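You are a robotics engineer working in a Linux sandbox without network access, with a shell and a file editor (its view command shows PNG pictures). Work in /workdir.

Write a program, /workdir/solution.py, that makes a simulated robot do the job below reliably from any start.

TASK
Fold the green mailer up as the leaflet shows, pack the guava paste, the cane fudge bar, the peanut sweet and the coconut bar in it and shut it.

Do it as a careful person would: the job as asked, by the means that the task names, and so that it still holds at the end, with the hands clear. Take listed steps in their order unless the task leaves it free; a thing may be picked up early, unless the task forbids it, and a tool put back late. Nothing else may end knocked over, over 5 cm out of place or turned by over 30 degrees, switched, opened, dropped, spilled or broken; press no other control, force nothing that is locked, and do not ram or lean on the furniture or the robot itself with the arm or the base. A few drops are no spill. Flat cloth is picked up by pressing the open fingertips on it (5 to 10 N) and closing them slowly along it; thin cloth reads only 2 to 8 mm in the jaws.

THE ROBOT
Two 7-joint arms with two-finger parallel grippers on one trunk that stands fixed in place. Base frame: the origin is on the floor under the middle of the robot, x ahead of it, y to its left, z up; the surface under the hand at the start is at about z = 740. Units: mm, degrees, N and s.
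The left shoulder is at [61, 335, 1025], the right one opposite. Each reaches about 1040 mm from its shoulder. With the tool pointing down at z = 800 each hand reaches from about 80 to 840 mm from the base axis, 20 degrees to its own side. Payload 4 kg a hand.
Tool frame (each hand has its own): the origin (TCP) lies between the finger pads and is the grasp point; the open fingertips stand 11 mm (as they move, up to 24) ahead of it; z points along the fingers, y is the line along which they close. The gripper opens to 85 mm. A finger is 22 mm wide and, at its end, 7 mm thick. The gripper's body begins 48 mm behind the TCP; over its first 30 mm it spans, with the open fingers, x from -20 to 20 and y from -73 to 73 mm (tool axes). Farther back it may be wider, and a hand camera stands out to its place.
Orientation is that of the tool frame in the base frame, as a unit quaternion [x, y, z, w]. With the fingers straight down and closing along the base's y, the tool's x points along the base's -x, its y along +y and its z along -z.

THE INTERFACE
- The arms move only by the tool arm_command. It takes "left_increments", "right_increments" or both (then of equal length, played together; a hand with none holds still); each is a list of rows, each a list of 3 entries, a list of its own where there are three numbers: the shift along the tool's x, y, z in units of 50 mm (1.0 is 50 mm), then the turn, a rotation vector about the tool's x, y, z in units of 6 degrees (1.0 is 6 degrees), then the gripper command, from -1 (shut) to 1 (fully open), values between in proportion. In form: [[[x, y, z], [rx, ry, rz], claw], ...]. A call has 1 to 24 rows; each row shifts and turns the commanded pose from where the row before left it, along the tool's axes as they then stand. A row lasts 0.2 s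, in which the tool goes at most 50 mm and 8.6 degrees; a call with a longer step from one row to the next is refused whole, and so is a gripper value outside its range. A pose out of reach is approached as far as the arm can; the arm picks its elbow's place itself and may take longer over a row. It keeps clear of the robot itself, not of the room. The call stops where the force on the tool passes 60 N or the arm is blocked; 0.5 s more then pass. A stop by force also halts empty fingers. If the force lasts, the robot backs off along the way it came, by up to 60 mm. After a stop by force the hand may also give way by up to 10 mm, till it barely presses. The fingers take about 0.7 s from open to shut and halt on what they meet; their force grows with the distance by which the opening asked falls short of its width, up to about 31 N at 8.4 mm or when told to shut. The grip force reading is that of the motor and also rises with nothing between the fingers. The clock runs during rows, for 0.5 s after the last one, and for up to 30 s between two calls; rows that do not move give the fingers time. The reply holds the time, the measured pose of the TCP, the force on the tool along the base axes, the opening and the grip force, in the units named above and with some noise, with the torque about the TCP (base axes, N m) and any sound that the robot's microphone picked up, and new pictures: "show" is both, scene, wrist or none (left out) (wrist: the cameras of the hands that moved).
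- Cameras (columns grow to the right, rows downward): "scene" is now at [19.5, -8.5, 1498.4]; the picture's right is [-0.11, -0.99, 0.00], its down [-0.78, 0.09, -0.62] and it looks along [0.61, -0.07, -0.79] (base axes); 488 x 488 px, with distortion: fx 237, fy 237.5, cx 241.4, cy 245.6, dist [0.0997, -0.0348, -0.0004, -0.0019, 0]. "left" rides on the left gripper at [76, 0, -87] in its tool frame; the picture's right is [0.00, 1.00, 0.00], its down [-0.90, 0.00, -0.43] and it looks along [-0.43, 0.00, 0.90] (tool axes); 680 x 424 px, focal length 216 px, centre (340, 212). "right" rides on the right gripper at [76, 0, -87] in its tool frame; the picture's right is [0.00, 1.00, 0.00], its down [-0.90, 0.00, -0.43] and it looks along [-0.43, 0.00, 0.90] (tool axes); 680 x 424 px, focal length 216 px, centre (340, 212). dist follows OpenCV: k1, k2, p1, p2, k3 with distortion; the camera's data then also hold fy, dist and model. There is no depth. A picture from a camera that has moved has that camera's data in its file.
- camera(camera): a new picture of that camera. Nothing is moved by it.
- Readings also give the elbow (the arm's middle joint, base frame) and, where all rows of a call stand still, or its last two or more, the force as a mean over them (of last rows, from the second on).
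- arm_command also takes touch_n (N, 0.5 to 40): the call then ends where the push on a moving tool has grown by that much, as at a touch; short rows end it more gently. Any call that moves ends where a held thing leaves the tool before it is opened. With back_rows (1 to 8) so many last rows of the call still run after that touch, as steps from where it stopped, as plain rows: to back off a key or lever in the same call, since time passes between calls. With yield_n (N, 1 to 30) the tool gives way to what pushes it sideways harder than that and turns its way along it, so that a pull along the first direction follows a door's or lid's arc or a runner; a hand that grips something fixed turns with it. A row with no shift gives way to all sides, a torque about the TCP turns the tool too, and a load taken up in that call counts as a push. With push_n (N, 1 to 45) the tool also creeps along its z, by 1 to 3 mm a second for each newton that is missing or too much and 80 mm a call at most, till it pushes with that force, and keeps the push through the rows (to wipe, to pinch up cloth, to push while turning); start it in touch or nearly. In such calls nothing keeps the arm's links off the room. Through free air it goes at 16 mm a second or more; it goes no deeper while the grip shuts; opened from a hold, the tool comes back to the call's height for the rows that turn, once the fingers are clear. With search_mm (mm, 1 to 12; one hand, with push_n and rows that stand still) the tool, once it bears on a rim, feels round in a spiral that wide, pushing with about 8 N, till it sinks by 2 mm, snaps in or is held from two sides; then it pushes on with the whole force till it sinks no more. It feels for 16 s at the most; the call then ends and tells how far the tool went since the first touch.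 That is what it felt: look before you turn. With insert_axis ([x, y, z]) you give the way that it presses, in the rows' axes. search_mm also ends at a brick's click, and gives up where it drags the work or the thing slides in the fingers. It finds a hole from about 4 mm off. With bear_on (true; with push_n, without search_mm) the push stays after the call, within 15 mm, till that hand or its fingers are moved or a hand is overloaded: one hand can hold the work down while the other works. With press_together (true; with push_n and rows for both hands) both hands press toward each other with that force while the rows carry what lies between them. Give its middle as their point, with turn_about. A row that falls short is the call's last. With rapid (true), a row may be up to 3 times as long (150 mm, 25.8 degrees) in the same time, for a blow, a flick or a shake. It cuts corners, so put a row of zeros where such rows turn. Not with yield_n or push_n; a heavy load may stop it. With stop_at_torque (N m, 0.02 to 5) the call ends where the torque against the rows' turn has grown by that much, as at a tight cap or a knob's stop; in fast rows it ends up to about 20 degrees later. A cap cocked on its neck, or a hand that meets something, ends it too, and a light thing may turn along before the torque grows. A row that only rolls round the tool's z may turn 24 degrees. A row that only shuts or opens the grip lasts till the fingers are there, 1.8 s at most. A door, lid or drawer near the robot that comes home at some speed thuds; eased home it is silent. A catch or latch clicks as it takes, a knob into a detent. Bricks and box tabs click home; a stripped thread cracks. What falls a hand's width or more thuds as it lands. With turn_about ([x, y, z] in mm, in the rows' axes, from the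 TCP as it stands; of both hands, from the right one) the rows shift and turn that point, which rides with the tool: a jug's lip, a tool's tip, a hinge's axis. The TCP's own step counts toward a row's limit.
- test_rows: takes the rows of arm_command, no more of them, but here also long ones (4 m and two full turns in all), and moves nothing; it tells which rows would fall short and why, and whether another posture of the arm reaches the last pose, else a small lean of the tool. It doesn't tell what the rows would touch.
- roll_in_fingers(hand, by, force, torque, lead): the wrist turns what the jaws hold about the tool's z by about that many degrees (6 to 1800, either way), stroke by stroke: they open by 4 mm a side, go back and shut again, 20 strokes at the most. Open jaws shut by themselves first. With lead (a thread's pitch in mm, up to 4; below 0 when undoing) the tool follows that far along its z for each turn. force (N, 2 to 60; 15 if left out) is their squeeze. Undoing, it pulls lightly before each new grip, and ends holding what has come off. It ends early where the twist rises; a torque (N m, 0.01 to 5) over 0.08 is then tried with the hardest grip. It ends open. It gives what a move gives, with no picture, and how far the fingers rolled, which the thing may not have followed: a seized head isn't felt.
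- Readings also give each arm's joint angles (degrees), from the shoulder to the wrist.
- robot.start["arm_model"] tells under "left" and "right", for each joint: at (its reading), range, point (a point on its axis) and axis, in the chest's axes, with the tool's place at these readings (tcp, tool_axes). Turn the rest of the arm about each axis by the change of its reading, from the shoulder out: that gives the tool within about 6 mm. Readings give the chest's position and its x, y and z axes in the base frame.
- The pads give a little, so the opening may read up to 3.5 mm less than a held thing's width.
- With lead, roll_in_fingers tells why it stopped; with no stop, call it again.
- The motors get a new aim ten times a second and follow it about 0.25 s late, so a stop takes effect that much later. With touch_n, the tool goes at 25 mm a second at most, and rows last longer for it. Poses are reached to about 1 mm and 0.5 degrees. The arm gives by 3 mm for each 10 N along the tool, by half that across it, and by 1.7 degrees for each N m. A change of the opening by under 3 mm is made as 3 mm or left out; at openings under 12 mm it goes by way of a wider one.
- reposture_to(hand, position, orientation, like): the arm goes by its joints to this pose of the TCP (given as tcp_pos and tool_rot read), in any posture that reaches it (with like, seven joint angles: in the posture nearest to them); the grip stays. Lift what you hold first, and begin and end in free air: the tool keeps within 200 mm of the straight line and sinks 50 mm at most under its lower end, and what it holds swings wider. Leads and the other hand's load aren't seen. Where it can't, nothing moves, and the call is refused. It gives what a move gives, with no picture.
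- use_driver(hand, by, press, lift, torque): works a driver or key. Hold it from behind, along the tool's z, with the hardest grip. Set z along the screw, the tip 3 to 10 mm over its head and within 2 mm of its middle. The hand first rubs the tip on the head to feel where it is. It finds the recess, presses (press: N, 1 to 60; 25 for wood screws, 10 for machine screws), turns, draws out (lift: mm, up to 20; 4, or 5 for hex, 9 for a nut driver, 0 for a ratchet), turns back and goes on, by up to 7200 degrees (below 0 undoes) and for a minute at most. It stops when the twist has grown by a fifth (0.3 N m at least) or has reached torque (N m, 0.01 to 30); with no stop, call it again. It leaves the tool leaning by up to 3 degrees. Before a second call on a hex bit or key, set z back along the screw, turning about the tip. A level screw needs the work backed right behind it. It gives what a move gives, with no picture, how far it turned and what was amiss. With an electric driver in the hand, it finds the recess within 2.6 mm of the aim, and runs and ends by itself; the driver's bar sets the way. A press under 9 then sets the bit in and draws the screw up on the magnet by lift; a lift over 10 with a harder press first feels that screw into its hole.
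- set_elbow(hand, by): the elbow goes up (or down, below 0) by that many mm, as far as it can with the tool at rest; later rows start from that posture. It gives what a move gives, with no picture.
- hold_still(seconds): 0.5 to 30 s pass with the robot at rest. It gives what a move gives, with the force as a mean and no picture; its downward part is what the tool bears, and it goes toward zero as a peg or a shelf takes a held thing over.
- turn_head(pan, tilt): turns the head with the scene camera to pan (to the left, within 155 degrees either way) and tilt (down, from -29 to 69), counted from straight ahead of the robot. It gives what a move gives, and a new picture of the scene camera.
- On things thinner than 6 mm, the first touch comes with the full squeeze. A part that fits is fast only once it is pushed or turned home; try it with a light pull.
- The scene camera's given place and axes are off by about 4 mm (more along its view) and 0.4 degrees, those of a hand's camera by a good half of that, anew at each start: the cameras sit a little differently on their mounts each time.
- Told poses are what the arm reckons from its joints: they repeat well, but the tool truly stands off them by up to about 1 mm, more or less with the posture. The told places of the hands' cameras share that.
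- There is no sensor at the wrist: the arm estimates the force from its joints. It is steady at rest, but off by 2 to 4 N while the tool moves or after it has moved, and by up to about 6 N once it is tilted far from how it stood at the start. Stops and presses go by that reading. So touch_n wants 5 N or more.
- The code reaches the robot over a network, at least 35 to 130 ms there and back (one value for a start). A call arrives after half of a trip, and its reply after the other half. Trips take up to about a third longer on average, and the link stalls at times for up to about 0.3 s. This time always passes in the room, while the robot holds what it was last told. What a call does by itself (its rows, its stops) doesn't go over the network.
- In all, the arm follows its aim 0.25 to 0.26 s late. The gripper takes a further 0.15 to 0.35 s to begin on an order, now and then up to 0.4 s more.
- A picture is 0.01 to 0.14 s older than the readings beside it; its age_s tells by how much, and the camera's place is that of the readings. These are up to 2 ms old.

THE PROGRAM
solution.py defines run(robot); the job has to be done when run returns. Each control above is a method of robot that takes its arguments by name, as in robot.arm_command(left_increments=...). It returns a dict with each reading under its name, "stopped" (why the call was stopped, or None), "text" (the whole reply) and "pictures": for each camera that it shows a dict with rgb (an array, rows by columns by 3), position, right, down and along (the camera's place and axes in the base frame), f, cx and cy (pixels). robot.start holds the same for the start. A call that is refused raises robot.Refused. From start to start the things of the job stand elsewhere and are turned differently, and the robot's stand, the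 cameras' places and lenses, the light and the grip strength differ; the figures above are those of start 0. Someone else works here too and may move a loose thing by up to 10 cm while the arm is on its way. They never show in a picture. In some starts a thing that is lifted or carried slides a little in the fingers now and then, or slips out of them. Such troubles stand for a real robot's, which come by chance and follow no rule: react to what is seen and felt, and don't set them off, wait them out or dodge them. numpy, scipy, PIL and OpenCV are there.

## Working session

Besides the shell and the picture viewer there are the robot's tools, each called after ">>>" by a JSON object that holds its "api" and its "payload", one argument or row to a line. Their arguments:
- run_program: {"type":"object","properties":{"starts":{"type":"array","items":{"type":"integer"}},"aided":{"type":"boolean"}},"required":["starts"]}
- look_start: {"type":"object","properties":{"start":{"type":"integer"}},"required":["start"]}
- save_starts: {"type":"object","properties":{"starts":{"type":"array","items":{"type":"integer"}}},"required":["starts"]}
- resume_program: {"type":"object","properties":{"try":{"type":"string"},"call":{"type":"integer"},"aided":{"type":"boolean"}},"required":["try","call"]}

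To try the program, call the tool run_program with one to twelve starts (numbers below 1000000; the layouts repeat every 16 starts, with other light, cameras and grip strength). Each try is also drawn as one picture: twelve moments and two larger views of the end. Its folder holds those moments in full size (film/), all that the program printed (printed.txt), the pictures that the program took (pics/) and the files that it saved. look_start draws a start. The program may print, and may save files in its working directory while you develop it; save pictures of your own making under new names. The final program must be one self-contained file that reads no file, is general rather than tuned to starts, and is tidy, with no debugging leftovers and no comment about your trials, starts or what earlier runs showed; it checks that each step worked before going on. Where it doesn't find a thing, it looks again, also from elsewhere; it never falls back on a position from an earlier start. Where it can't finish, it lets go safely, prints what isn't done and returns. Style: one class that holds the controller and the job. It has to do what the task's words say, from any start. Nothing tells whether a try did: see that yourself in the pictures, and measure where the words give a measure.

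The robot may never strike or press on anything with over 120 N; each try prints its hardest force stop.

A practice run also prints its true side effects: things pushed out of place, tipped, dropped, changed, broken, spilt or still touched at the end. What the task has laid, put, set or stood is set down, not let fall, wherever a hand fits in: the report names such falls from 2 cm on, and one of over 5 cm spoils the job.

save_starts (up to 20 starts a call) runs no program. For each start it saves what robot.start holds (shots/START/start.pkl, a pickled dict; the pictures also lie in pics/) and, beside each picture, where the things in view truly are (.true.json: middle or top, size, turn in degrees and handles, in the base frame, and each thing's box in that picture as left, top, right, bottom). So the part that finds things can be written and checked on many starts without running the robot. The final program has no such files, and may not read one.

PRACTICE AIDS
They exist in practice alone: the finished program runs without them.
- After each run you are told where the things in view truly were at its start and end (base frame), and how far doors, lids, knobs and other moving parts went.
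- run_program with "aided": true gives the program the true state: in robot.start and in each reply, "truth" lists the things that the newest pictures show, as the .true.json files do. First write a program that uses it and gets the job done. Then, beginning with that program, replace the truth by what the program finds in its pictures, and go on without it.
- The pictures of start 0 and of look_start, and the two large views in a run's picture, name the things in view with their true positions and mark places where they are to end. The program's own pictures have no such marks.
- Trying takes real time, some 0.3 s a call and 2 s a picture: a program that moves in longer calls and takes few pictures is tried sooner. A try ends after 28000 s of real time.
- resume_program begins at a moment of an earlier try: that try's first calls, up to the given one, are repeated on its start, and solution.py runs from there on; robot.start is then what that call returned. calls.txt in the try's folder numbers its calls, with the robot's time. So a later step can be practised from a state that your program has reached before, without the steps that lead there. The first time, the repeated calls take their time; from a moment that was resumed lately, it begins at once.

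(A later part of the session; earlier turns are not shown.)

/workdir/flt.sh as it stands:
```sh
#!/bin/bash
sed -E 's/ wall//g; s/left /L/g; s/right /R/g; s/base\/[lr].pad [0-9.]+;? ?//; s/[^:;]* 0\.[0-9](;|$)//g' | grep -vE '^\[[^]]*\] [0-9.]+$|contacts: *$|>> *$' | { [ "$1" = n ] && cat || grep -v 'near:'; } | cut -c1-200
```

>>> {"api": "run_program", "payload": {
  "starts": [16,27,24,21,30,17,4],
  "aided": true
}}

```text
start 16: the program ran to its end; ended at 682 s after 424 calls; force stops 0; side effects: none; picture: runs/025_start16/film.png
truly, at the start (base frame, mm): green mailer middle [631.0, -127.0, 741.0], turned 7.0 degrees; guava paste middle [753.0, 183.0, 750.0], turned -165.0 degrees; green mailer inside top [630.0, -123.0, 743.0], turned 7.0 degrees; cane fudge bar middle [512.0, 288.0, 750.0], turned -14.0 degrees; peanut sweet middle [563.0, -464.0, 749.0], turned 140.0 degrees; coconut bar middle [684.0, -409.0, 749.0], turned 142.0 degrees; green mailer tuck flap middle [599.0, 113.0, 741.0], turned to -0.0 degrees (shut 90.0, open 0.0); green mailer left lid wing middle [507.0, 23.0, 741.0], turned to 0.0 degrees (shut 90.0, open 0.0); green mailer lid middle [610.0, 36.0, 741.0], turned to -0.0 degrees (shut 90.0, open 0.0); green mailer left front ear middle [529.0, -223.0, 741.0], turned to -0.0 degrees (shut 90.0, open 0.0); green mailer left back ear middle [508.0, -61.0, 741.0], turned to 0.0 degrees (shut 90.0, open 0.0); green mailer back wall middle [620.0, -45.0, 741.0], turned to -0.0 degrees (shut 90.0, open 0.0); green mailer right lid wing middle [712.0, 50.0, 741.0], turned to 0.0 degrees (shut 90.0, open 0.0); green mailer left inner wall middle [446.0, -151.0, 741.0], turned to 0.0 degrees (shut 90.0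, open 0.0); green mailer left wall top middle [477.0, -147.0, 741.0], turned to 0.0 degrees (shut 90.0, open 0.0); green mailer left outer wall middle [510.0, -143.0, 741.0], turned to -0.0 degrees (shut 90.0, open 0.0)
truly, at the end (base frame, mm): green mailer left wall top middle [590.0, 91.0, 800.0], turned to 83.2 degrees (shut 90.0, open 0.0); green mailer right wall top middle [597.0, -89.0, 800.0], turned to 88.2 degrees (shut 90.0, open 0.0); green mailer right outer wall middle [597.0, -92.0, 771.0], turned to 89.5 degrees (shut 90.0, open 0.0); green mailer left outer wall middle [590.0, 95.0, 771.0], turned to 89.6 degrees (shut 90.0, open 0.0); green mailer left lid wing middle [591.0, 84.0, 776.0], turned to 88.9 degrees (shut 90.0, open 0.0); green mailer right lid wing middle [598.0, -81.0, 776.0], turned to 88.9 degrees (shut 90.0, open 0.0); green mailer left inner wall middle [590.0, 88.0, 772.0], turned to 96.0 degrees (shut 90.0, open 0.0); green mailer right inner wall middle [597.0, -85.0, 771.0], turned to 91.1 degrees (shut 90.0, open 0.0); green mailer lid middle [594.0, 1.0, 797.0], turned to 91.5 degrees (shut 90.0, open 0.0); green mailer back wall middle [647.0, 3.0, 771.0], turned to 91.0 degrees (shut 90.0, open 0.0); green mailer tuck flap middle [542.0, -1.0, 769.0], turned to 88.0 degrees (shut 90.0, open 0.0); green mailer front wall middle [539.0, -1.0, 770.0], turned to 89.3 degrees (shut 90.0, open 0.0); leaflet middle [959.0, -110.0, 873.0], turned -90.0 degrees
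truly, parts that move: green mailer tuck flap turns from 90 (shut) to 0 (open) degrees: -0 at the start, -0 to 111 on the way, 88 at the end; green mailer left lid wing turns from 90 (shut) to 0 (open) degrees: 0 at the start, -0.3 to 93.1 on the way, 88.9 at the end; green mailer lid turns from 90 (shut) to 0 (open) degrees: -0 at the start, -9.9 to 91.5 on the way, 91.5 at the end; green mailer left front ear turns from 90 (shut) to 0 (open) degrees: -0 at the start, -27.7 to 169.7 on the way, 89.5 at the end; green mailer left back ear turns from 90 (shut) to 0 (open) degrees: 0 at the start, -25.7 to 169.4 on the way, 89.5 at the end; green mailer back wall turns from 90 (shut) to 0 (open) degrees: -0 at the start, -0.4 to 145.5 on the way, 91 at the end; green mailer right lid wing turns from 90 (shut) to 0 (open) degrees: 0 at the start, 0 to 92 on the way, 88.9 at the end; green mailer left inner wall turns from 90 (shut) to 0 (open) degrees: 0 at the start, 0 to 107.9 on the way, 96 at the end
The mailer is folded, packed and shut.

start 27: the program ran to its end; ended at 680 s after 381 calls; force stops 0; side effects: none; picture: runs/025_start27/film.png
truly, at the start (base frame, mm): green mailer middle [570.0, -106.0, 741.0], turned -111.0 degrees; guava paste middle [833.0, 140.0, 750.0], turned -118.0 degrees; green mailer inside top [574.0, -107.0, 743.0], turned -111.0 degrees; cane fudge bar middle [632.0, 192.0, 750.0], turned -99.0 degrees; peanut sweet middle [635.0, -471.0, 749.0], turned -76.0 degrees; coconut bar middle [829.0, -419.0, 749.0], turned 19.0 degrees; green mailer left front ear middle [535.0, 30.0, 741.0], turned to -0.0 degrees (shut 90.0, open 0.0); green mailer left inner wall middle [638.0, 68.0, 741.0], turned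 to 0.0 degrees (shut 90.0, open 0.0); green mailer left wall top middle [626.0, 39.0, 741.0], turned to 0.0 degrees (shut 90.0, open 0.0); green mailer left outer wall middle [615.0, 8.0, 741.0], turned to -0.0 degrees (shut 90.0, open 0.0); green mailer right inner wall middle [503.0, -280.0, 741.0], turned to 0.0 degrees (shut 90.0, open 0.0); green mailer right wall top middle [514.0, -250.0, 741.0], turned to 0.0 degrees (shut 90.0, open 0.0); green mailer right back ear middle [605.0, -241.0, 741.0], turned to 0.0 degrees (shut 90.0, open 0.0); green mailer right outer wall middle [526.0, -220.0, 741.0], turned to -0.0 degrees (shut 90.0, open 0.0); green mailer front wall middle [493.0, -76.0, 741.0], turned to 0.0 degrees (shut 90.0, open 0.0); green mailer right lid wing middle [687.0, -262.0, 741.0], turned to 0.0 degrees (shut 90.0, open 0.0)
truly, at the end (base frame, mm): green mailer left wall top middle [590.0, 91.0, 800.0], turned to 88.6 degrees (shut 90.0, open 0.0); green mailer right wall top middle [598.0, -90.0, 800.0], turned to 89.2 degrees (shut 90.0, open 0.0); green mailer left outer wall middle [589.0, 94.0, 771.0], turned to 89.5 degrees (shut 90.0, open 0.0); green mailer right outer wall middle [598.0, -93.0, 771.0], turned to 89.5 degrees (shut 90.0, open 0.0); green mailer left lid wing middle [591.0, 83.0, 776.0], turned to 88.9 degrees (shut 90.0, open 0.0); green mailer right lid wing middle [598.0, -82.0, 776.0], turned to 88.9 degrees (shut 90.0, open 0.0); green mailer left inner wall middle [590.0, 87.0, 771.0], turned to 90.7 degrees (shut 90.0, open 0.0); green mailer right inner wall middle [597.0, -86.0, 771.0], turned to 90.1 degrees (shut 90.0, open 0.0); green mailer lid middle [594.0, 0.0, 797.0], turned to 91.3 degrees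 (shut 90.0, open 0.0); green mailer back wall middle [647.0, 3.0, 771.0], turned to 91.2 degrees (shut 90.0, open 0.0); green mailer tuck flap middle [542.0, -2.0, 769.0], turned to 88.2 degrees (shut 90.0, open 0.0); green mailer front wall middle [539.0, -2.0, 770.0], turned to 89.2 degrees (shut 90.0, open 0.0); leaflet middle [1012.0, -93.0, 873.0], turned -89.0 degrees
truly, parts that move: green mailer left front ear turns from 90 (shut) to 0 (open) degrees: -0 at the start, -24.3 to 171.7 on the way, 89.5 at the end; green mailer left inner wall turns from 90 (shut) to 0 (open) degrees: 0 at the start, 0 to 107.4 on the way, 90.7 at the end; green mailer left wall top turns from 90 (shut) to 0 (open) degrees: 0 at the start, 0 to 97.4 on the way, 88.6 at the end; green mailer left outer wall turns from 90 (shut) to 0 (open) degrees: -0 at the start, -0 to 90.5 on the way, 89.5 at the end; green mailer right inner wall turns from 90 (shut) to 0 (open) degrees: 0 at the start, 0 to 106.6 on the way, 90.1 at the end; green mailer right wall top turns from 90 (shut) to 0 (open) degrees: 0 at the start, 0 to 99 on the way, 89.2 at the end; green mailer right back ear turns from 90 (shut) to 0 (open) degrees: 0 at the start, -27.7 to 171.3 on the way, 89.5 at the end; green mailer right outer wall turns from 90 (shut) to 0 (open) degrees: -0 at the start, -0 to 90.4 on the way, 89.5 at the end
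The mailer is folded, packed and shut.

start 24: the program ran to its end; ended at 770 s after 442 calls; force stops 0; side effects: none; picture: runs/025_start24/film.png
truly, at the start (base frame, mm): green mailer middle [578.0, -11.0, 741.0], turned -53.0 degrees; guava paste middle [803.0, 299.0, 750.0], turned -64.0 degrees; green mailer inside top [582.0, -8.0, 743.0], turned -53.0 degrees; cane fudge bar middle [596.0, 225.0, 750.0], turned 68.0 degrees; peanut sweet middle [599.0, -327.0, 749.0], turned 136.0 degrees; coconut bar middle [471.0, -269.0, 749.0], turned -103.0 degrees; green mailer left inner wall middle [467.0, 139.0, 741.0], turned to 0.0 degrees (shut 90.0, open 0.0); green mailer left wall top middle [486.0, 113.0, 741.0], turned to 0.0 degrees (shut 90.0, open 0.0); green mailer left outer wall middle [505.0, 87.0, 741.0], turned to -0.0 degrees (shut 90.0, open 0.0); green mailer left front ear middle [445.0, 32.0, 741.0], turned to -0.0 degrees (shut 90.0, open 0.0); green mailer front wall middle [512.0, -60.0, 741.0], turned to 0.0 degrees (shut 90.0, open 0.0); green mailer left back ear middle [576.0, 129.0, 741.0], turned to 0.0 degrees (shut 90.0, open 0.0); green mailer right front ear middle [581.0, -151.0, 741.0], turned to -0.0 degrees (shut 90.0, open 0.0); green mailer left lid wing middle [649.0, 171.0, 741.0], turned to 0.0 degrees (shut 90.0, open 0.0); green mailer right outer wall middle [652.0, -109.0, 741.0], turned to -0.0 degrees (shut 90.0, open 0.0); green mailer back wall middle [645.0, 39.0, 741.0], turned to -0.0 degrees (shut 90.0, open 0.0)
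truly, at the end (base frame, mm): green mailer left wall top middle [594.0, 92.0, 800.0], turned to 86.3 degrees (shut 90.0, open 0.0); green mailer right wall top middle [598.0, -88.0, 800.0], turned to 88.0 degrees (shut 90.0, open 0.0); green mailer left outer wall middle [594.0, 96.0, 771.0], turned to 89.5 degrees (shut 90.0, open 0.0); green mailer right outer wall middle [598.0, -91.0, 771.0], turned to 89.5 degrees (shut 90.0, open 0.0); green mailer left lid wing middle [595.0, 85.0, 776.0], turned to 88.9 degrees (shut 90.0, open 0.0); green mailer right lid wing middle [599.0, -80.0, 776.0], turned to 88.9 degrees (shut 90.0, open 0.0); green mailer left inner wall middle [594.0, 89.0, 771.0], turned to 93.0 degrees (shut 90.0, open 0.0); green mailer right inner wall middle [598.0, -84.0, 771.0], turned to 91.3 degrees (shut 90.0, open 0.0); green mailer lid middle [597.0, 2.0, 797.0], turned to 91.5 degrees (shut 90.0, open 0.0); green mailer back wall middle [650.0, 3.0, 771.0], turned to 91.0 degrees (shut 90.0, open 0.0); green mailer tuck flap middle [545.0, 1.0, 769.0], turned to 88.0 degrees (shut 90.0, open 0.0); green mailer front wall middle [542.0, 1.0, 770.0], turned to 89.3 degrees (shut 90.0, open 0.0); leaflet middle [961.0, -52.0, 873.0], turned -91.0 degrees
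truly, parts that move: green mailer left inner wall turns from 90 (shut) to 0 (open) degrees: 0 at the start, 0 to 107.9 on the way, 93 at the end; green mailer left wall top turns from 90 (shut) to 0 (open) degrees: 0 at the start, 0 to 97.9 on the way, 86.3 at the end; green mailer left outer wall turns from 90 (shut) to 0 (open) degrees: -0 at the start, -0 to 90.5 on the way, 89.5 at the end; green mailer left front ear turns from 90 (shut) to 0 (open) degrees: -0 at the start, -26.3 to 171.2 on the way, 89.5 at the end; green mailer front wall turns from 90 (shut) to 0 (open) degrees: 0 at the start, -2.8 to 145.7 on the way, 89.3 at the end; green mailer left back ear turns from 90 (shut) to 0 (open) degrees: 0 at the start, -27.9 to 169.7 on the way, 89.5 at the end; green mailer right front ear turns from 90 (shut) to 0 (open) degrees: -0 at the start, -26.3 to 172 on the way, 89.5 at the end; green mailer left lid wing turns from 90 (shut) to 0 (open) degrees: 0 at the start, -0.4 to 93 on the way, 88.9 at the end
The mailer is folded, packed and shut.

start 21: the program ran to its end; ended at 704 s after 391 calls; force stops 0; side effects: none; picture: runs/025_start21/film.png
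truly, at the start (base frame, mm): green mailer middle [559.0, -18.0, 741.0], turned -108.0 degrees; guava paste middle [643.0, 394.0, 750.0], turned -101.0 degrees; green mailer inside top [563.0, -19.0, 743.0], turned -108.0 degrees; cane fudge bar middle [817.0, 178.0, 750.0], turned -113.0 degrees; peanut sweet middle [481.0, -312.0, 749.0], turned -47.0 degrees; coconut bar middle [742.0, -303.0, 749.0], turned 82.0 degrees; green mailer right wall top middle [510.0, -165.0, 741.0], turned to 0.0 degrees (shut 90.0, open 0.0); green mailer right inner wall middle [500.0, -195.0, 741.0], turned to 0.0 degrees (shut 90.0, open 0.0); green mailer right outer wall middle [520.0, -134.0, 741.0], turned to -0.0 degrees (shut 90.0, open 0.0); green mailer right back ear middle [600.0, -152.0, 741.0], turned to 0.0 degrees (shut 90.0, open 0.0); green mailer right front ear middle [445.0, -100.0, 741.0], turned to -0.0 degrees (shut 90.0, open 0.0); green mailer right lid wing middle [683.0, -168.0, 741.0], turned to 0.0 degrees (shut 90.0, open 0.0); green mailer back wall middle [638.0, -44.0, 741.0], turned to -0.0 degrees (shut 90.0, open 0.0); green mailer front wall middle [480.0, 8.0, 741.0], turned to 0.0 degrees (shut 90.0, open 0.0); green mailer left front ear middle [517.0, 116.0, 741.0], turned to -0.0 degrees (shut 90.0, open 0.0); green mailer lid middle [715.0, -70.0, 741.0], turned to -0.0 degrees (shut 90.0, open 0.0)
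truly, at the end (base frame, mm): green mailer right wall top middle [598.0, -88.0, 799.0], turned to 93.8 degrees (shut 90.0, open 0.0); green mailer left wall top middle [594.0, 92.0, 800.0], turned to 88.6 degrees (shut 90.0, open 0.0); green mailer right outer wall middle [598.0, -92.0, 771.0], turned to 89.5 degrees (shut 90.0, open 0.0); green mailer right lid wing middle [599.0, -81.0, 776.0], turned to 88.9 degrees (shut 90.0, open 0.0); green mailer left outer wall middle [594.0, 95.0, 771.0], turned to 89.5 degrees (shut 90.0, open 0.0); green mailer left lid wing middle [595.0, 84.0, 776.0], turned to 88.9 degrees (shut 90.0, open 0.0); green mailer right inner wall middle [598.0, -85.0, 771.0], turned to 85.5 degrees (shut 90.0, open 0.0); green mailer left inner wall middle [594.0, 88.0, 771.0], turned to 90.7 degrees (shut 90.0, open 0.0); green mailer lid middle [596.0, 2.0, 797.0], turned to 91.5 degrees (shut 90.0, open 0.0); green mailer back wall middle [649.0, 3.0, 771.0], turned to 91.0 degrees (shut 90.0, open 0.0); green mailer tuck flap middle [545.0, 1.0, 769.0], turned to 88.0 degrees (shut 90.0, open 0.0); green mailer front wall middle [542.0, 1.0, 770.0], turned to 89.3 degrees (shut 90.0, open 0.0); leaflet middle [930.0, -94.0, 873.0], turned -86.0 degrees
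truly, parts that move: green mailer right wall top turns from 90 (shut) to 0 (open) degrees: 0 at the start, 0 to 99.1 on the way, 93.8 at the end; green mailer right inner wall turns from 90 (shut) to 0 (open) degrees: 0 at the start, 0 to 108.2 on the way, 85.5 at the end; green mailer right outer wall turns from 90 (shut) to 0 (open) degrees: -0 at the start, -0 to 90.4 on the way, 89.5 at the end; green mailer right back ear turns from 90 (shut) to 0 (open) degrees: 0 at the start, -27.9 to 168.5 on the way, 89.5 at the end; green mailer right front ear turns from 90 (shut) to 0 (open) degrees: -0 at the start, -26.6 to 171.8 on the way, 89.5 at the end; green mailer right lid wing turns from 90 (shut) to 0 (open) degrees: 0 at the start, 0 to 92.2 on the way, 88.9 at the end; green mailer back wall turns from 90 (shut) to 0 (open) degrees: -0 at the start, -0.3 to 146.7 on the way, 91 at the end; green mailer front wall turns from 90 (shut) to 0 (open) degrees: 0 at the start, -2.8 to 145.8 on the way, 89.3 at the end
The mailer is folded, packed and shut.

start 30: the program ran to its end; ended at 728 s after 407 calls; force stops 0; side effects: none; picture: runs/025_start30/film.png
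truly, at the start (base frame, mm): green mailer middle [588.0, -120.0, 741.0], turned -85.0 degrees; guava paste middle [763.0, 356.0, 750.0], turned 135.0 degrees; green mailer inside top [592.0, -120.0, 743.0], turned -85.0 degrees; cane fudge bar middle [690.0, 219.0, 750.0], turned 77.0 degrees; peanut sweet middle [570.0, -425.0, 749.0], turned -34.0 degrees; coconut bar middle [772.0, -330.0, 749.0], turned -166.0 degrees; green mailer left inner wall middle [572.0, 66.0, 741.0], turned to 0.0 degrees (shut 90.0, open 0.0); green mailer left wall top middle [575.0, 34.0, 741.0], turned to 0.0 degrees (shut 90.0, open 0.0); green mailer right front ear middle [516.0, -240.0, 741.0], turned to -0.0 degrees (shut 90.0, open 0.0); green mailer left outer wall middle [577.0, 2.0, 741.0], turned to -0.0 degrees (shut 90.0, open 0.0); green mailer right inner wall middle [603.0, -306.0, 741.0], turned to 0.0 degrees (shut 90.0, open 0.0); green mailer right wall top middle [600.0, -274.0, 741.0], turned to 0.0 degrees (shut 90.0, open 0.0); green mailer left front ear middle [497.0, -14.0, 741.0], turned to -0.0 degrees (shut 90.0, open 0.0); green mailer right outer wall middle [598.0, -242.0, 741.0], turned to -0.0 degrees (shut 90.0, open 0.0); green mailer left back ear middle [660.0, 0.0, 741.0], turned to 0.0 degrees (shut 90.0, open 0.0); green mailer front wall middle [505.0, -127.0, 741.0], turned to 0.0 degrees (shut 90.0, open 0.0)
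truly, at the end (base frame, mm): green mailer right wall top middle [600.0, -90.0, 800.0], turned to 88.6 degrees (shut 90.0, open 0.0); green mailer left wall top middle [590.0, 91.0, 800.0], turned to 85.1 degrees (shut 90.0, open 0.0); green mailer right outer wall middle [600.0, -93.0, 771.0], turned to 89.5 degrees (shut 90.0, open 0.0); green mailer left outer wall middle [590.0, 94.0, 771.0], turned to 89.5 degrees (shut 90.0, open 0.0); green mailer right lid wing middle [600.0, -82.0, 776.0], turned to 88.9 degrees (shut 90.0, open 0.0); green mailer left lid wing middle [592.0, 83.0, 776.0], turned to 88.9 degrees (shut 90.0, open 0.0); green mailer right inner wall middle [600.0, -86.0, 771.0], turned to 90.7 degrees (shut 90.0, open 0.0); green mailer left inner wall middle [590.0, 87.0, 772.0], turned to 94.1 degrees (shut 90.0, open 0.0); green mailer lid middle [596.0, 0.0, 797.0], turned to 91.5 degrees (shut 90.0, open 0.0); green mailer back wall middle [648.0, 3.0, 771.0], turned to 91.0 degrees (shut 90.0, open 0.0); green mailer tuck flap middle [544.0, -2.0, 769.0], turned to 88.0 degrees (shut 90.0, open 0.0); green mailer front wall middle [541.0, -2.0, 770.0], turned to 89.3 degrees (shut 90.0, open 0.0); leaflet middle [998.0, 57.0, 873.0], turned -94.0 degrees
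truly, parts that move: green mailer left inner wall turns from 90 (shut) to 0 (open) degrees: 0 at the start, 0 to 108.9 on the way, 94.1 at the end; green mailer left wall top turns from 90 (shut) to 0 (open) degrees: 0 at the start, 0 to 97.5 on the way, 85.1 at the end; green mailer right front ear turns from 90 (shut) to 0 (open) degrees: -0 at the start, -24 to 172 on the way, 89.5 at the end; green mailer left outer wall turns from 90 (shut) to 0 (open) degrees: -0 at the start, -0 to 90.5 on the way, 89.5 at the end; green mailer right inner wall turns from 90 (shut) to 0 (open) degrees: 0 at the start, 0 to 107.2 on the way, 90.7 at the end; green mailer right wall top turns from 90 (shut) to 0 (open) degrees: 0 at the start, 0 to 99.1 on the way, 88.6 at the end; green mailer left front ear turns from 90 (shut) to 0 (open) degrees: -0 at the start, -24 to 171.4 on the way, 89.5 at the end; green mailer right outer wall turns from 90 (shut) to 0 (open) degrees: -0 at the start, -0 to 90.4 on the way, 89.5 at the end
The mailer is folded, packed and shut.

start 17: the program ran to its end; ended at 723 s after 417 calls; force stops 0; side effects: none; picture: runs/025_start17/film.png
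truly, at the start (base frame, mm): green mailer middle [523.0, 14.0, 741.0], turned -86.0 degrees; guava paste middle [560.0, 278.0, 750.0], turned 100.0 degrees; green mailer inside top [527.0, 14.0, 743.0], turned -86.0 degrees; cane fudge bar middle [724.0, 351.0, 750.0], turned 107.0 degrees; peanut sweet middle [515.0, -383.0, 749.0], turned 11.0 degrees; coconut bar middle [612.0, -312.0, 749.0], turned -70.0 degrees; green mailer right inner wall middle [537.0, -172.0, 741.0], turned to 0.0 degrees (shut 90.0, open 0.0); green mailer right wall top middle [535.0, -141.0, 741.0], turned to 0.0 degrees (shut 90.0, open 0.0); green mailer left inner wall middle [509.0, 200.0, 741.0], turned to 0.0 degrees (shut 90.0, open 0.0); green mailer left wall top middle [511.0, 168.0, 741.0], turned to 0.0 degrees (shut 90.0, open 0.0); green mailer left outer wall middle [514.0, 136.0, 741.0], turned to -0.0 degrees (shut 90.0, open 0.0); green mailer right outer wall middle [532.0, -108.0, 741.0], turned to -0.0 degrees (shut 90.0, open 0.0); green mailer right front ear middle [450.0, -106.0, 741.0], turned to -0.0 degrees (shut 90.0, open 0.0); green mailer left front ear middle [433.0, 121.0, 741.0], turned to -0.0 degrees (shut 90.0, open 0.0); green mailer left back ear middle [596.0, 133.0, 741.0], turned to 0.0 degrees (shut 90.0, open 0.0); green mailer right back ear middle [613.0, -93.0, 741.0], turned to 0.0 degrees (shut 90.0, open 0.0)
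truly, at the end (base frame, mm): green mailer right wall top middle [599.0, -90.0, 800.0], turned to 86.3 degrees (shut 90.0, open 0.0); green mailer left wall top middle [593.0, 90.0, 800.0], turned to 86.5 degrees (shut 90.0, open 0.0); green mailer right outer wall middle [599.0, -93.0, 771.0], turned to 89.5 degrees (shut 90.0, open 0.0); green mailer right lid wing middle [600.0, -82.0, 776.0], turned to 88.9 degrees (shut 90.0, open 0.0); green mailer left outer wall middle [593.0, 94.0, 771.0], turned to 89.5 degrees (shut 90.0, open 0.0); green mailer left lid wing middle [594.0, 83.0, 776.0], turned to 88.9 degrees (shut 90.0, open 0.0); green mailer right inner wall middle [599.0, -86.0, 771.0], turned to 93.0 degrees (shut 90.0, open 0.0); green mailer left inner wall middle [593.0, 87.0, 771.0], turned to 92.8 degrees (shut 90.0, open 0.0); green mailer lid middle [597.0, 0.0, 797.0], turned to 91.5 degrees (shut 90.0, open 0.0); green mailer back wall middle [650.0, 2.0, 771.0], turned to 91.0 degrees (shut 90.0, open 0.0); green mailer tuck flap middle [545.0, -1.0, 769.0], turned to 88.0 degrees (shut 90.0, open 0.0); green mailer front wall middle [542.0, -2.0, 770.0], turned to 89.3 degrees (shut 90.0, open 0.0); leaflet middle [947.0, -15.0, 873.0], turned -96.0 degrees
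truly, parts that move: green mailer right inner wall turns from 90 (shut) to 0 (open) degrees: 0 at the start, 0 to 108.1 on the way, 93 at the end; green mailer right wall top turns from 90 (shut) to 0 (open) degrees: 0 at the start, 0 to 99.2 on the way, 86.3 at the end; green mailer left inner wall turns from 90 (shut) to 0 (open) degrees: 0 at the start, 0 to 108.5 on the way, 92.8 at the end; green mailer left wall top turns from 90 (shut) to 0 (open) degrees: 0 at the start, 0 to 97.7 on the way, 86.5 at the end; green mailer left outer wall turns from 90 (shut) to 0 (open) degrees: -0 at the start, -0 to 90.5 on the way, 89.5 at the end; green mailer right outer wall turns from 90 (shut) to 0 (open) degrees: -0 at the start, -0 to 90.4 on the way, 89.5 at the end; green mailer right front ear turns from 90 (shut) to 0 (open) degrees: -0 at the start, -25.7 to 171.8 on the way, 89.5 at the end; green mailer left front ear turns from 90 (shut) to 0 (open) degrees: -0 at the start, -25.7 to 171.9 on the way, 89.5 at the end
The mailer is folded, packed and shut.

start 4: the program ran to its end; ended at 639 s after 337 calls; force stops 0; side effects: none; picture: runs/025_start4/film.png
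truly, at the start (base frame, mm): green mailer middle [541.0, -27.0, 741.0], turned -94.0 degrees; guava paste middle [527.0, 384.0, 750.0], turned -169.0 degrees; green mailer inside top [545.0, -27.0, 743.0], turned -94.0 degrees; cane fudge bar middle [697.0, 335.0, 750.0], turned 157.0 degrees; peanut sweet middle [769.0, -223.0, 749.0], turned -179.0 degrees; coconut bar middle [585.0, -348.0, 749.0], turned 168.0 degrees; green mailer right front ear middle [452.0, -135.0, 741.0], turned to -0.0 degrees (shut 90.0, open 0.0); green mailer right outer wall middle [532.0, -149.0, 741.0], turned to -0.0 degrees (shut 90.0, open 0.0); green mailer right wall top middle [530.0, -182.0, 741.0], turned to 0.0 degrees (shut 90.0, open 0.0); green mailer front wall middle [458.0, -22.0, 741.0], turned to 0.0 degrees (shut 90.0, open 0.0); green mailer left front ear middle [467.0, 92.0, 741.0], turned to -0.0 degrees (shut 90.0, open 0.0); green mailer right inner wall middle [528.0, -213.0, 741.0], turned to 0.0 degrees (shut 90.0, open 0.0); green mailer left inner wall middle [553.0, 159.0, 741.0], turned to 0.0 degrees (shut 90.0, open 0.0); green mailer left wall top middle [551.0, 127.0, 741.0], turned to 0.0 degrees (shut 90.0, open 0.0); green mailer left outer wall middle [549.0, 95.0, 741.0], turned to -0.0 degrees (shut 90.0, open 0.0); green mailer right back ear middle [615.0, -146.0, 741.0], turned to 0.0 degrees (shut 90.0, open 0.0)
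truly, at the end (base frame, mm): green mailer left wall top middle [590.0, 91.0, 800.0], turned to 84.0 degrees (shut 90.0, open 0.0); green mailer right wall top middle [594.0, -90.0, 800.0], turned to 84.9 degrees (shut 90.0, open 0.0); green mailer left outer wall middle [590.0, 94.0, 771.0], turned to 89.5 degrees (shut 90.0, open 0.0); green mailer right outer wall middle [594.0, -93.0, 771.0], turned to 89.5 degrees (shut 90.0, open 0.0); green mailer left lid wing middle [591.0, 83.0, 776.0], turned to 88.9 degrees (shut 90.0, open 0.0); green mailer right lid wing middle [595.0, -82.0, 776.0], turned to 88.9 degrees (shut 90.0, open 0.0); green mailer left inner wall middle [590.0, 87.0, 772.0], turned to 95.3 degrees (shut 90.0, open 0.0); green mailer right inner wall middle [594.0, -86.0, 772.0], turned to 94.3 degrees (shut 90.0, open 0.0); green mailer lid middle [592.0, 1.0, 797.0], turned to 91.5 degrees (shut 90.0, open 0.0); green mailer back wall middle [645.0, 2.0, 771.0], turned to 91.1 degrees (shut 90.0, open 0.0); green mailer tuck flap middle [541.0, -1.0, 769.0], turned to 88.0 degrees (shut 90.0, open 0.0); green mailer front wall middle [537.0, -1.0, 770.0], turned to 89.3 degrees (shut 90.0, open 0.0); leaflet middle [955.0, 2.0, 873.0], turned -87.0 degrees
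truly, parts that move: green mailer right front ear turns from 90 (shut) to 0 (open) degrees: -0 at the start, -27.9 to 171.9 on the way, 89.5 at the end; green mailer right outer wall turns from 90 (shut) to 0 (open) degrees: -0 at the start, -0 to 90.5 on the way, 89.5 at the end; green mailer right wall top turns from 90 (shut) to 0 (open) degrees: 0 at the start, 0 to 99.1 on the way, 84.9 at the end; green mailer front wall turns from 90 (shut) to 0 (open) degrees: 0 at the start, -2.8 to 146.5 on the way, 89.3 at the end; green mailer left front ear turns from 90 (shut) to 0 (open) degrees: -0 at the start, -27.9 to 172 on the way, 89.5 at the end; green mailer right inner wall turns from 90 (shut) to 0 (open) degrees: 0 at the start, 0 to 108 on the way, 94.3 at the end; green mailer left inner wall turns from 90 (shut) to 0 (open) degrees: 0 at the start, 0 to 108.2 on the way, 95.3 at the end; green mailer left wall top turns from 90 (shut) to 0 (open) degrees: 0 at the start, 0 to 97.9 on the way, 84 at the end
The mailer is folded, packed and shut.
```

```bash
cd /workdir; for s in 16 27 24 21 30 17 4; do echo "--- $s"; awk '/== step 8/{p=1} p' runs/025_start$s/log.txt | ./flt.sh | grep -E ">>|!!|look (shut|fold)|sight.* z7[5-9][1-9]|NONE" | grep -v "held thing" | cut -c1-150; done
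```

```text
--- 16
    >> heard: click, click
    >> heard: click, click
  sight#36 cocon 0.86  594,28,0 err 1.2,-0.7,0 z752
  sight#41 peanu 0.71  596,27,1 err 3.4,54.1,1 z752
  sight#46 guava 0.85  593,30,180 err 1.4,-1.0,0 z771
  sight#51 cane  0.79  594,-31,0 err 1.5,0.0,0 z771
  look fold_wings#52 591.1,0.4,-89.6 err 1.1,-0.6,0.4 gw 0.80,0.111
  look fold_wings#53 591.1,0.5,-89.7 err 1.1,-0.5,0.3 Rwin=10/8 Lwin=4/1 gw 0.80,0.114
  look shut#54 594.8,1.4,-87.6 err 0.8,0.4,0.4 lid=86/92 tuck=90/88 Rwin=90/89 Lwin=90/89 gw 0.94,0.001
!! The mailer is folded, packed and shut.
--- 27
    >> heard: click, click
    >> heard: click, click
  sight#30 cocon 0.00 NONE 
  sight#35 peanu 0.39 NONE 586,-37,90 err -9.3,-9.6,-90 z752
  sight#40 guava 0.74  597,29,180 err 0.5,-0.5,0 z771
  sight#45 cane  0.55  597,-33,180 err 1.1,-0.5,0 z771
  look fold_wings#46 593.2,-0.3,-89.8 err 1.2,-0.3,0.2 gw 0.81,0.105
  look fold_wings#47 593.2,-0.3,-89.8 err 1.2,-0.3,0.2 Rwin=12/8 Lwin=4/1 gw 0.81,0.105
  look shut#48 594.7,0.4,-87.4 err 0.7,0.4,-0.4 lid=90/91 tuck=90/88 Rwin=90/89 Lwin=90/89 gw 0.95,0.001
!! The mailer is folded, packed and shut.
--- 24
    >> heard: click, click
    >> heard: click, click
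  sight#39 cocon 0.86  596,32,0 err -0.9,-0.4,0 z752
  sight#44 peanu 0.88  596,-25,180 err -1.5,0.1,1 z752
  sight#49 guava 0.75  597,32,180 err 0.5,-0.4,-0 z771
  sight#54 cane  0.66  597,-29,-0 err 0.3,0.1,-0 z771
  look fold_wings#55 593.1,0.9,-90.0 err 0.1,-0.1,-0.0 gw 0.84,0.099
  look fold_wings#56 593.1,1.0,-90.1 err 0.1,0.0,-0.1 Rwin=12/8 Lwin=3/0 gw 0.84,0.097
  look shut#57 596.4,2.7,-88.9 err 0.4,0.7,0.1 lid=85/92 tuck=90/88 Rwin=90/89 Lwin=90/89 gw 0.97,0.001
!! The mailer is folded, packed and shut.
--- 21
    >> heard: click, click
    >> heard: click, click
  sight#32 cocon 0.80  596,32,-1 err -3.2,0.2,0 z752
  sight#37 peanu 0.87  594,-24,-1 err -1.9,0.3,0 z752
  sight#42 guava 0.78  596,33,180 err -0.4,0.1,-0 z771
  sight#47 cane  0.72  598,-28,180 err 0.3,1.3,0 z771
  look fold_wings#48 593.1,1.6,-90.1 err -0.9,1.6,-0.1 gw 0.85,0.098
  look fold_wings#49 593.1,1.7,-90.1 err -0.9,1.7,-0.1 Rwin=9/8 Lwin=1/0 gw 0.85,0.099
  look shut#50 595.3,3.7,-88.9 err -0.7,1.7,0.1 lid=85/92 tuck=90/88 Rwin=90/89 Lwin=90/89 gw 0.96,0.000
!! The mailer is folded, packed and shut.
--- 30
    >> heard: click, click
    >> heard: click, click
  sight#24 cocon 0.00 NONE 
  sight#32 cocon 0.84  594,30,0 err -0.3,-0.1,0 z752
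  sight#37 peanu 0.81  593,29,180 err -2.0,55.2,-0 z752
  sight#42 guava 0.78  595,31,0 err 0.2,0.4,0 z771
  sight#47 cane  0.69  596,-31,0 err -0.1,0.4,-1 z771
  look fold_wings#48 592.7,-0.0,-89.8 err 0.7,-0.0,0.2 gw 0.82,0.103
  look fold_wings#49 592.7,0.1,-89.8 err 0.7,0.1,0.2 Rwin=11/8 Lwin=4/1 gw 0.82,0.101
  look shut#50 595.3,1.0,-87.0 err 0.3,1.0,0.0 lid=91/92 tuck=90/88 Rwin=90/89 Lwin=90/89 gw 0.96,0.000
!! The mailer is folded, packed and shut.
--- 17
    >> heard: click, click
    >> heard: click, click
  sight#27 cocon 0.82  595,30,-0 err -0.7,-0.0,-0 z752
  sight#30 peanu 0.70 NONE 516,-383,10 err 1.3,0.4,-1 z749
  sight#33 peanu 0.69 NONE 516,-382,10 err 1.1,0.5,-1 z749
  sight#38 peanu 0.87  592,-26,-0 err 0.4,0.3,-0 z752
  sight#43 guava 0.69  597,31,0 err -0.2,0.2,0 z771
  sight#48 cane  0.68  599,-30,-0 err 0.6,0.6,-0 z771
  look fold_wings#49 593.6,0.3,-90.0 err -0.4,0.3,0.0 gw 0.81,0.107
  look fold_wings#50 593.5,0.3,-90.0 err -0.5,0.3,-0.0 Rwin=12/8 Lwin=3/0 gw 0.81,0.106
  look shut#51 596.0,0.8,-88.0 err 0.0,0.8,-0.0 lid=85/92 tuck=90/88 Rwin=90/89 Lwin=90/89 gw 0.93,0.002
!! The mailer is folded, packed and shut.
--- 4
    >> heard: click, click
    >> heard: click, click
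  sight#23 cocon 0.89  594,31,-1 err -1.3,-0.2,0 z752
  sight#28 peanu 0.91  594,-26,-0 err -1.1,0.8,1 z752
  sight#33 guava 0.81  594,31,180 err -0.5,0.1,0 z771
  sight#38 cane  0.78  595,-30,0 err -1.0,0.2,0 z771
  look fold_wings#39 591.0,-0.2,-90.2 err -1.0,-0.2,-0.2 gw 0.83,0.096
  look fold_wings#40 591.1,-0.1,-90.2 err -0.9,-0.1,-0.2 Rwin=11/8 Lwin=4/1 gw 0.83,0.097
  look shut#41 591.2,0.7,-88.7 err -0.8,-0.3,0.3 lid=90/92 tuck=90/88 Rwin=90/89 Lwin=90/89 gw 0.97,0.000
!! The mailer is folded, packed and shut.
```

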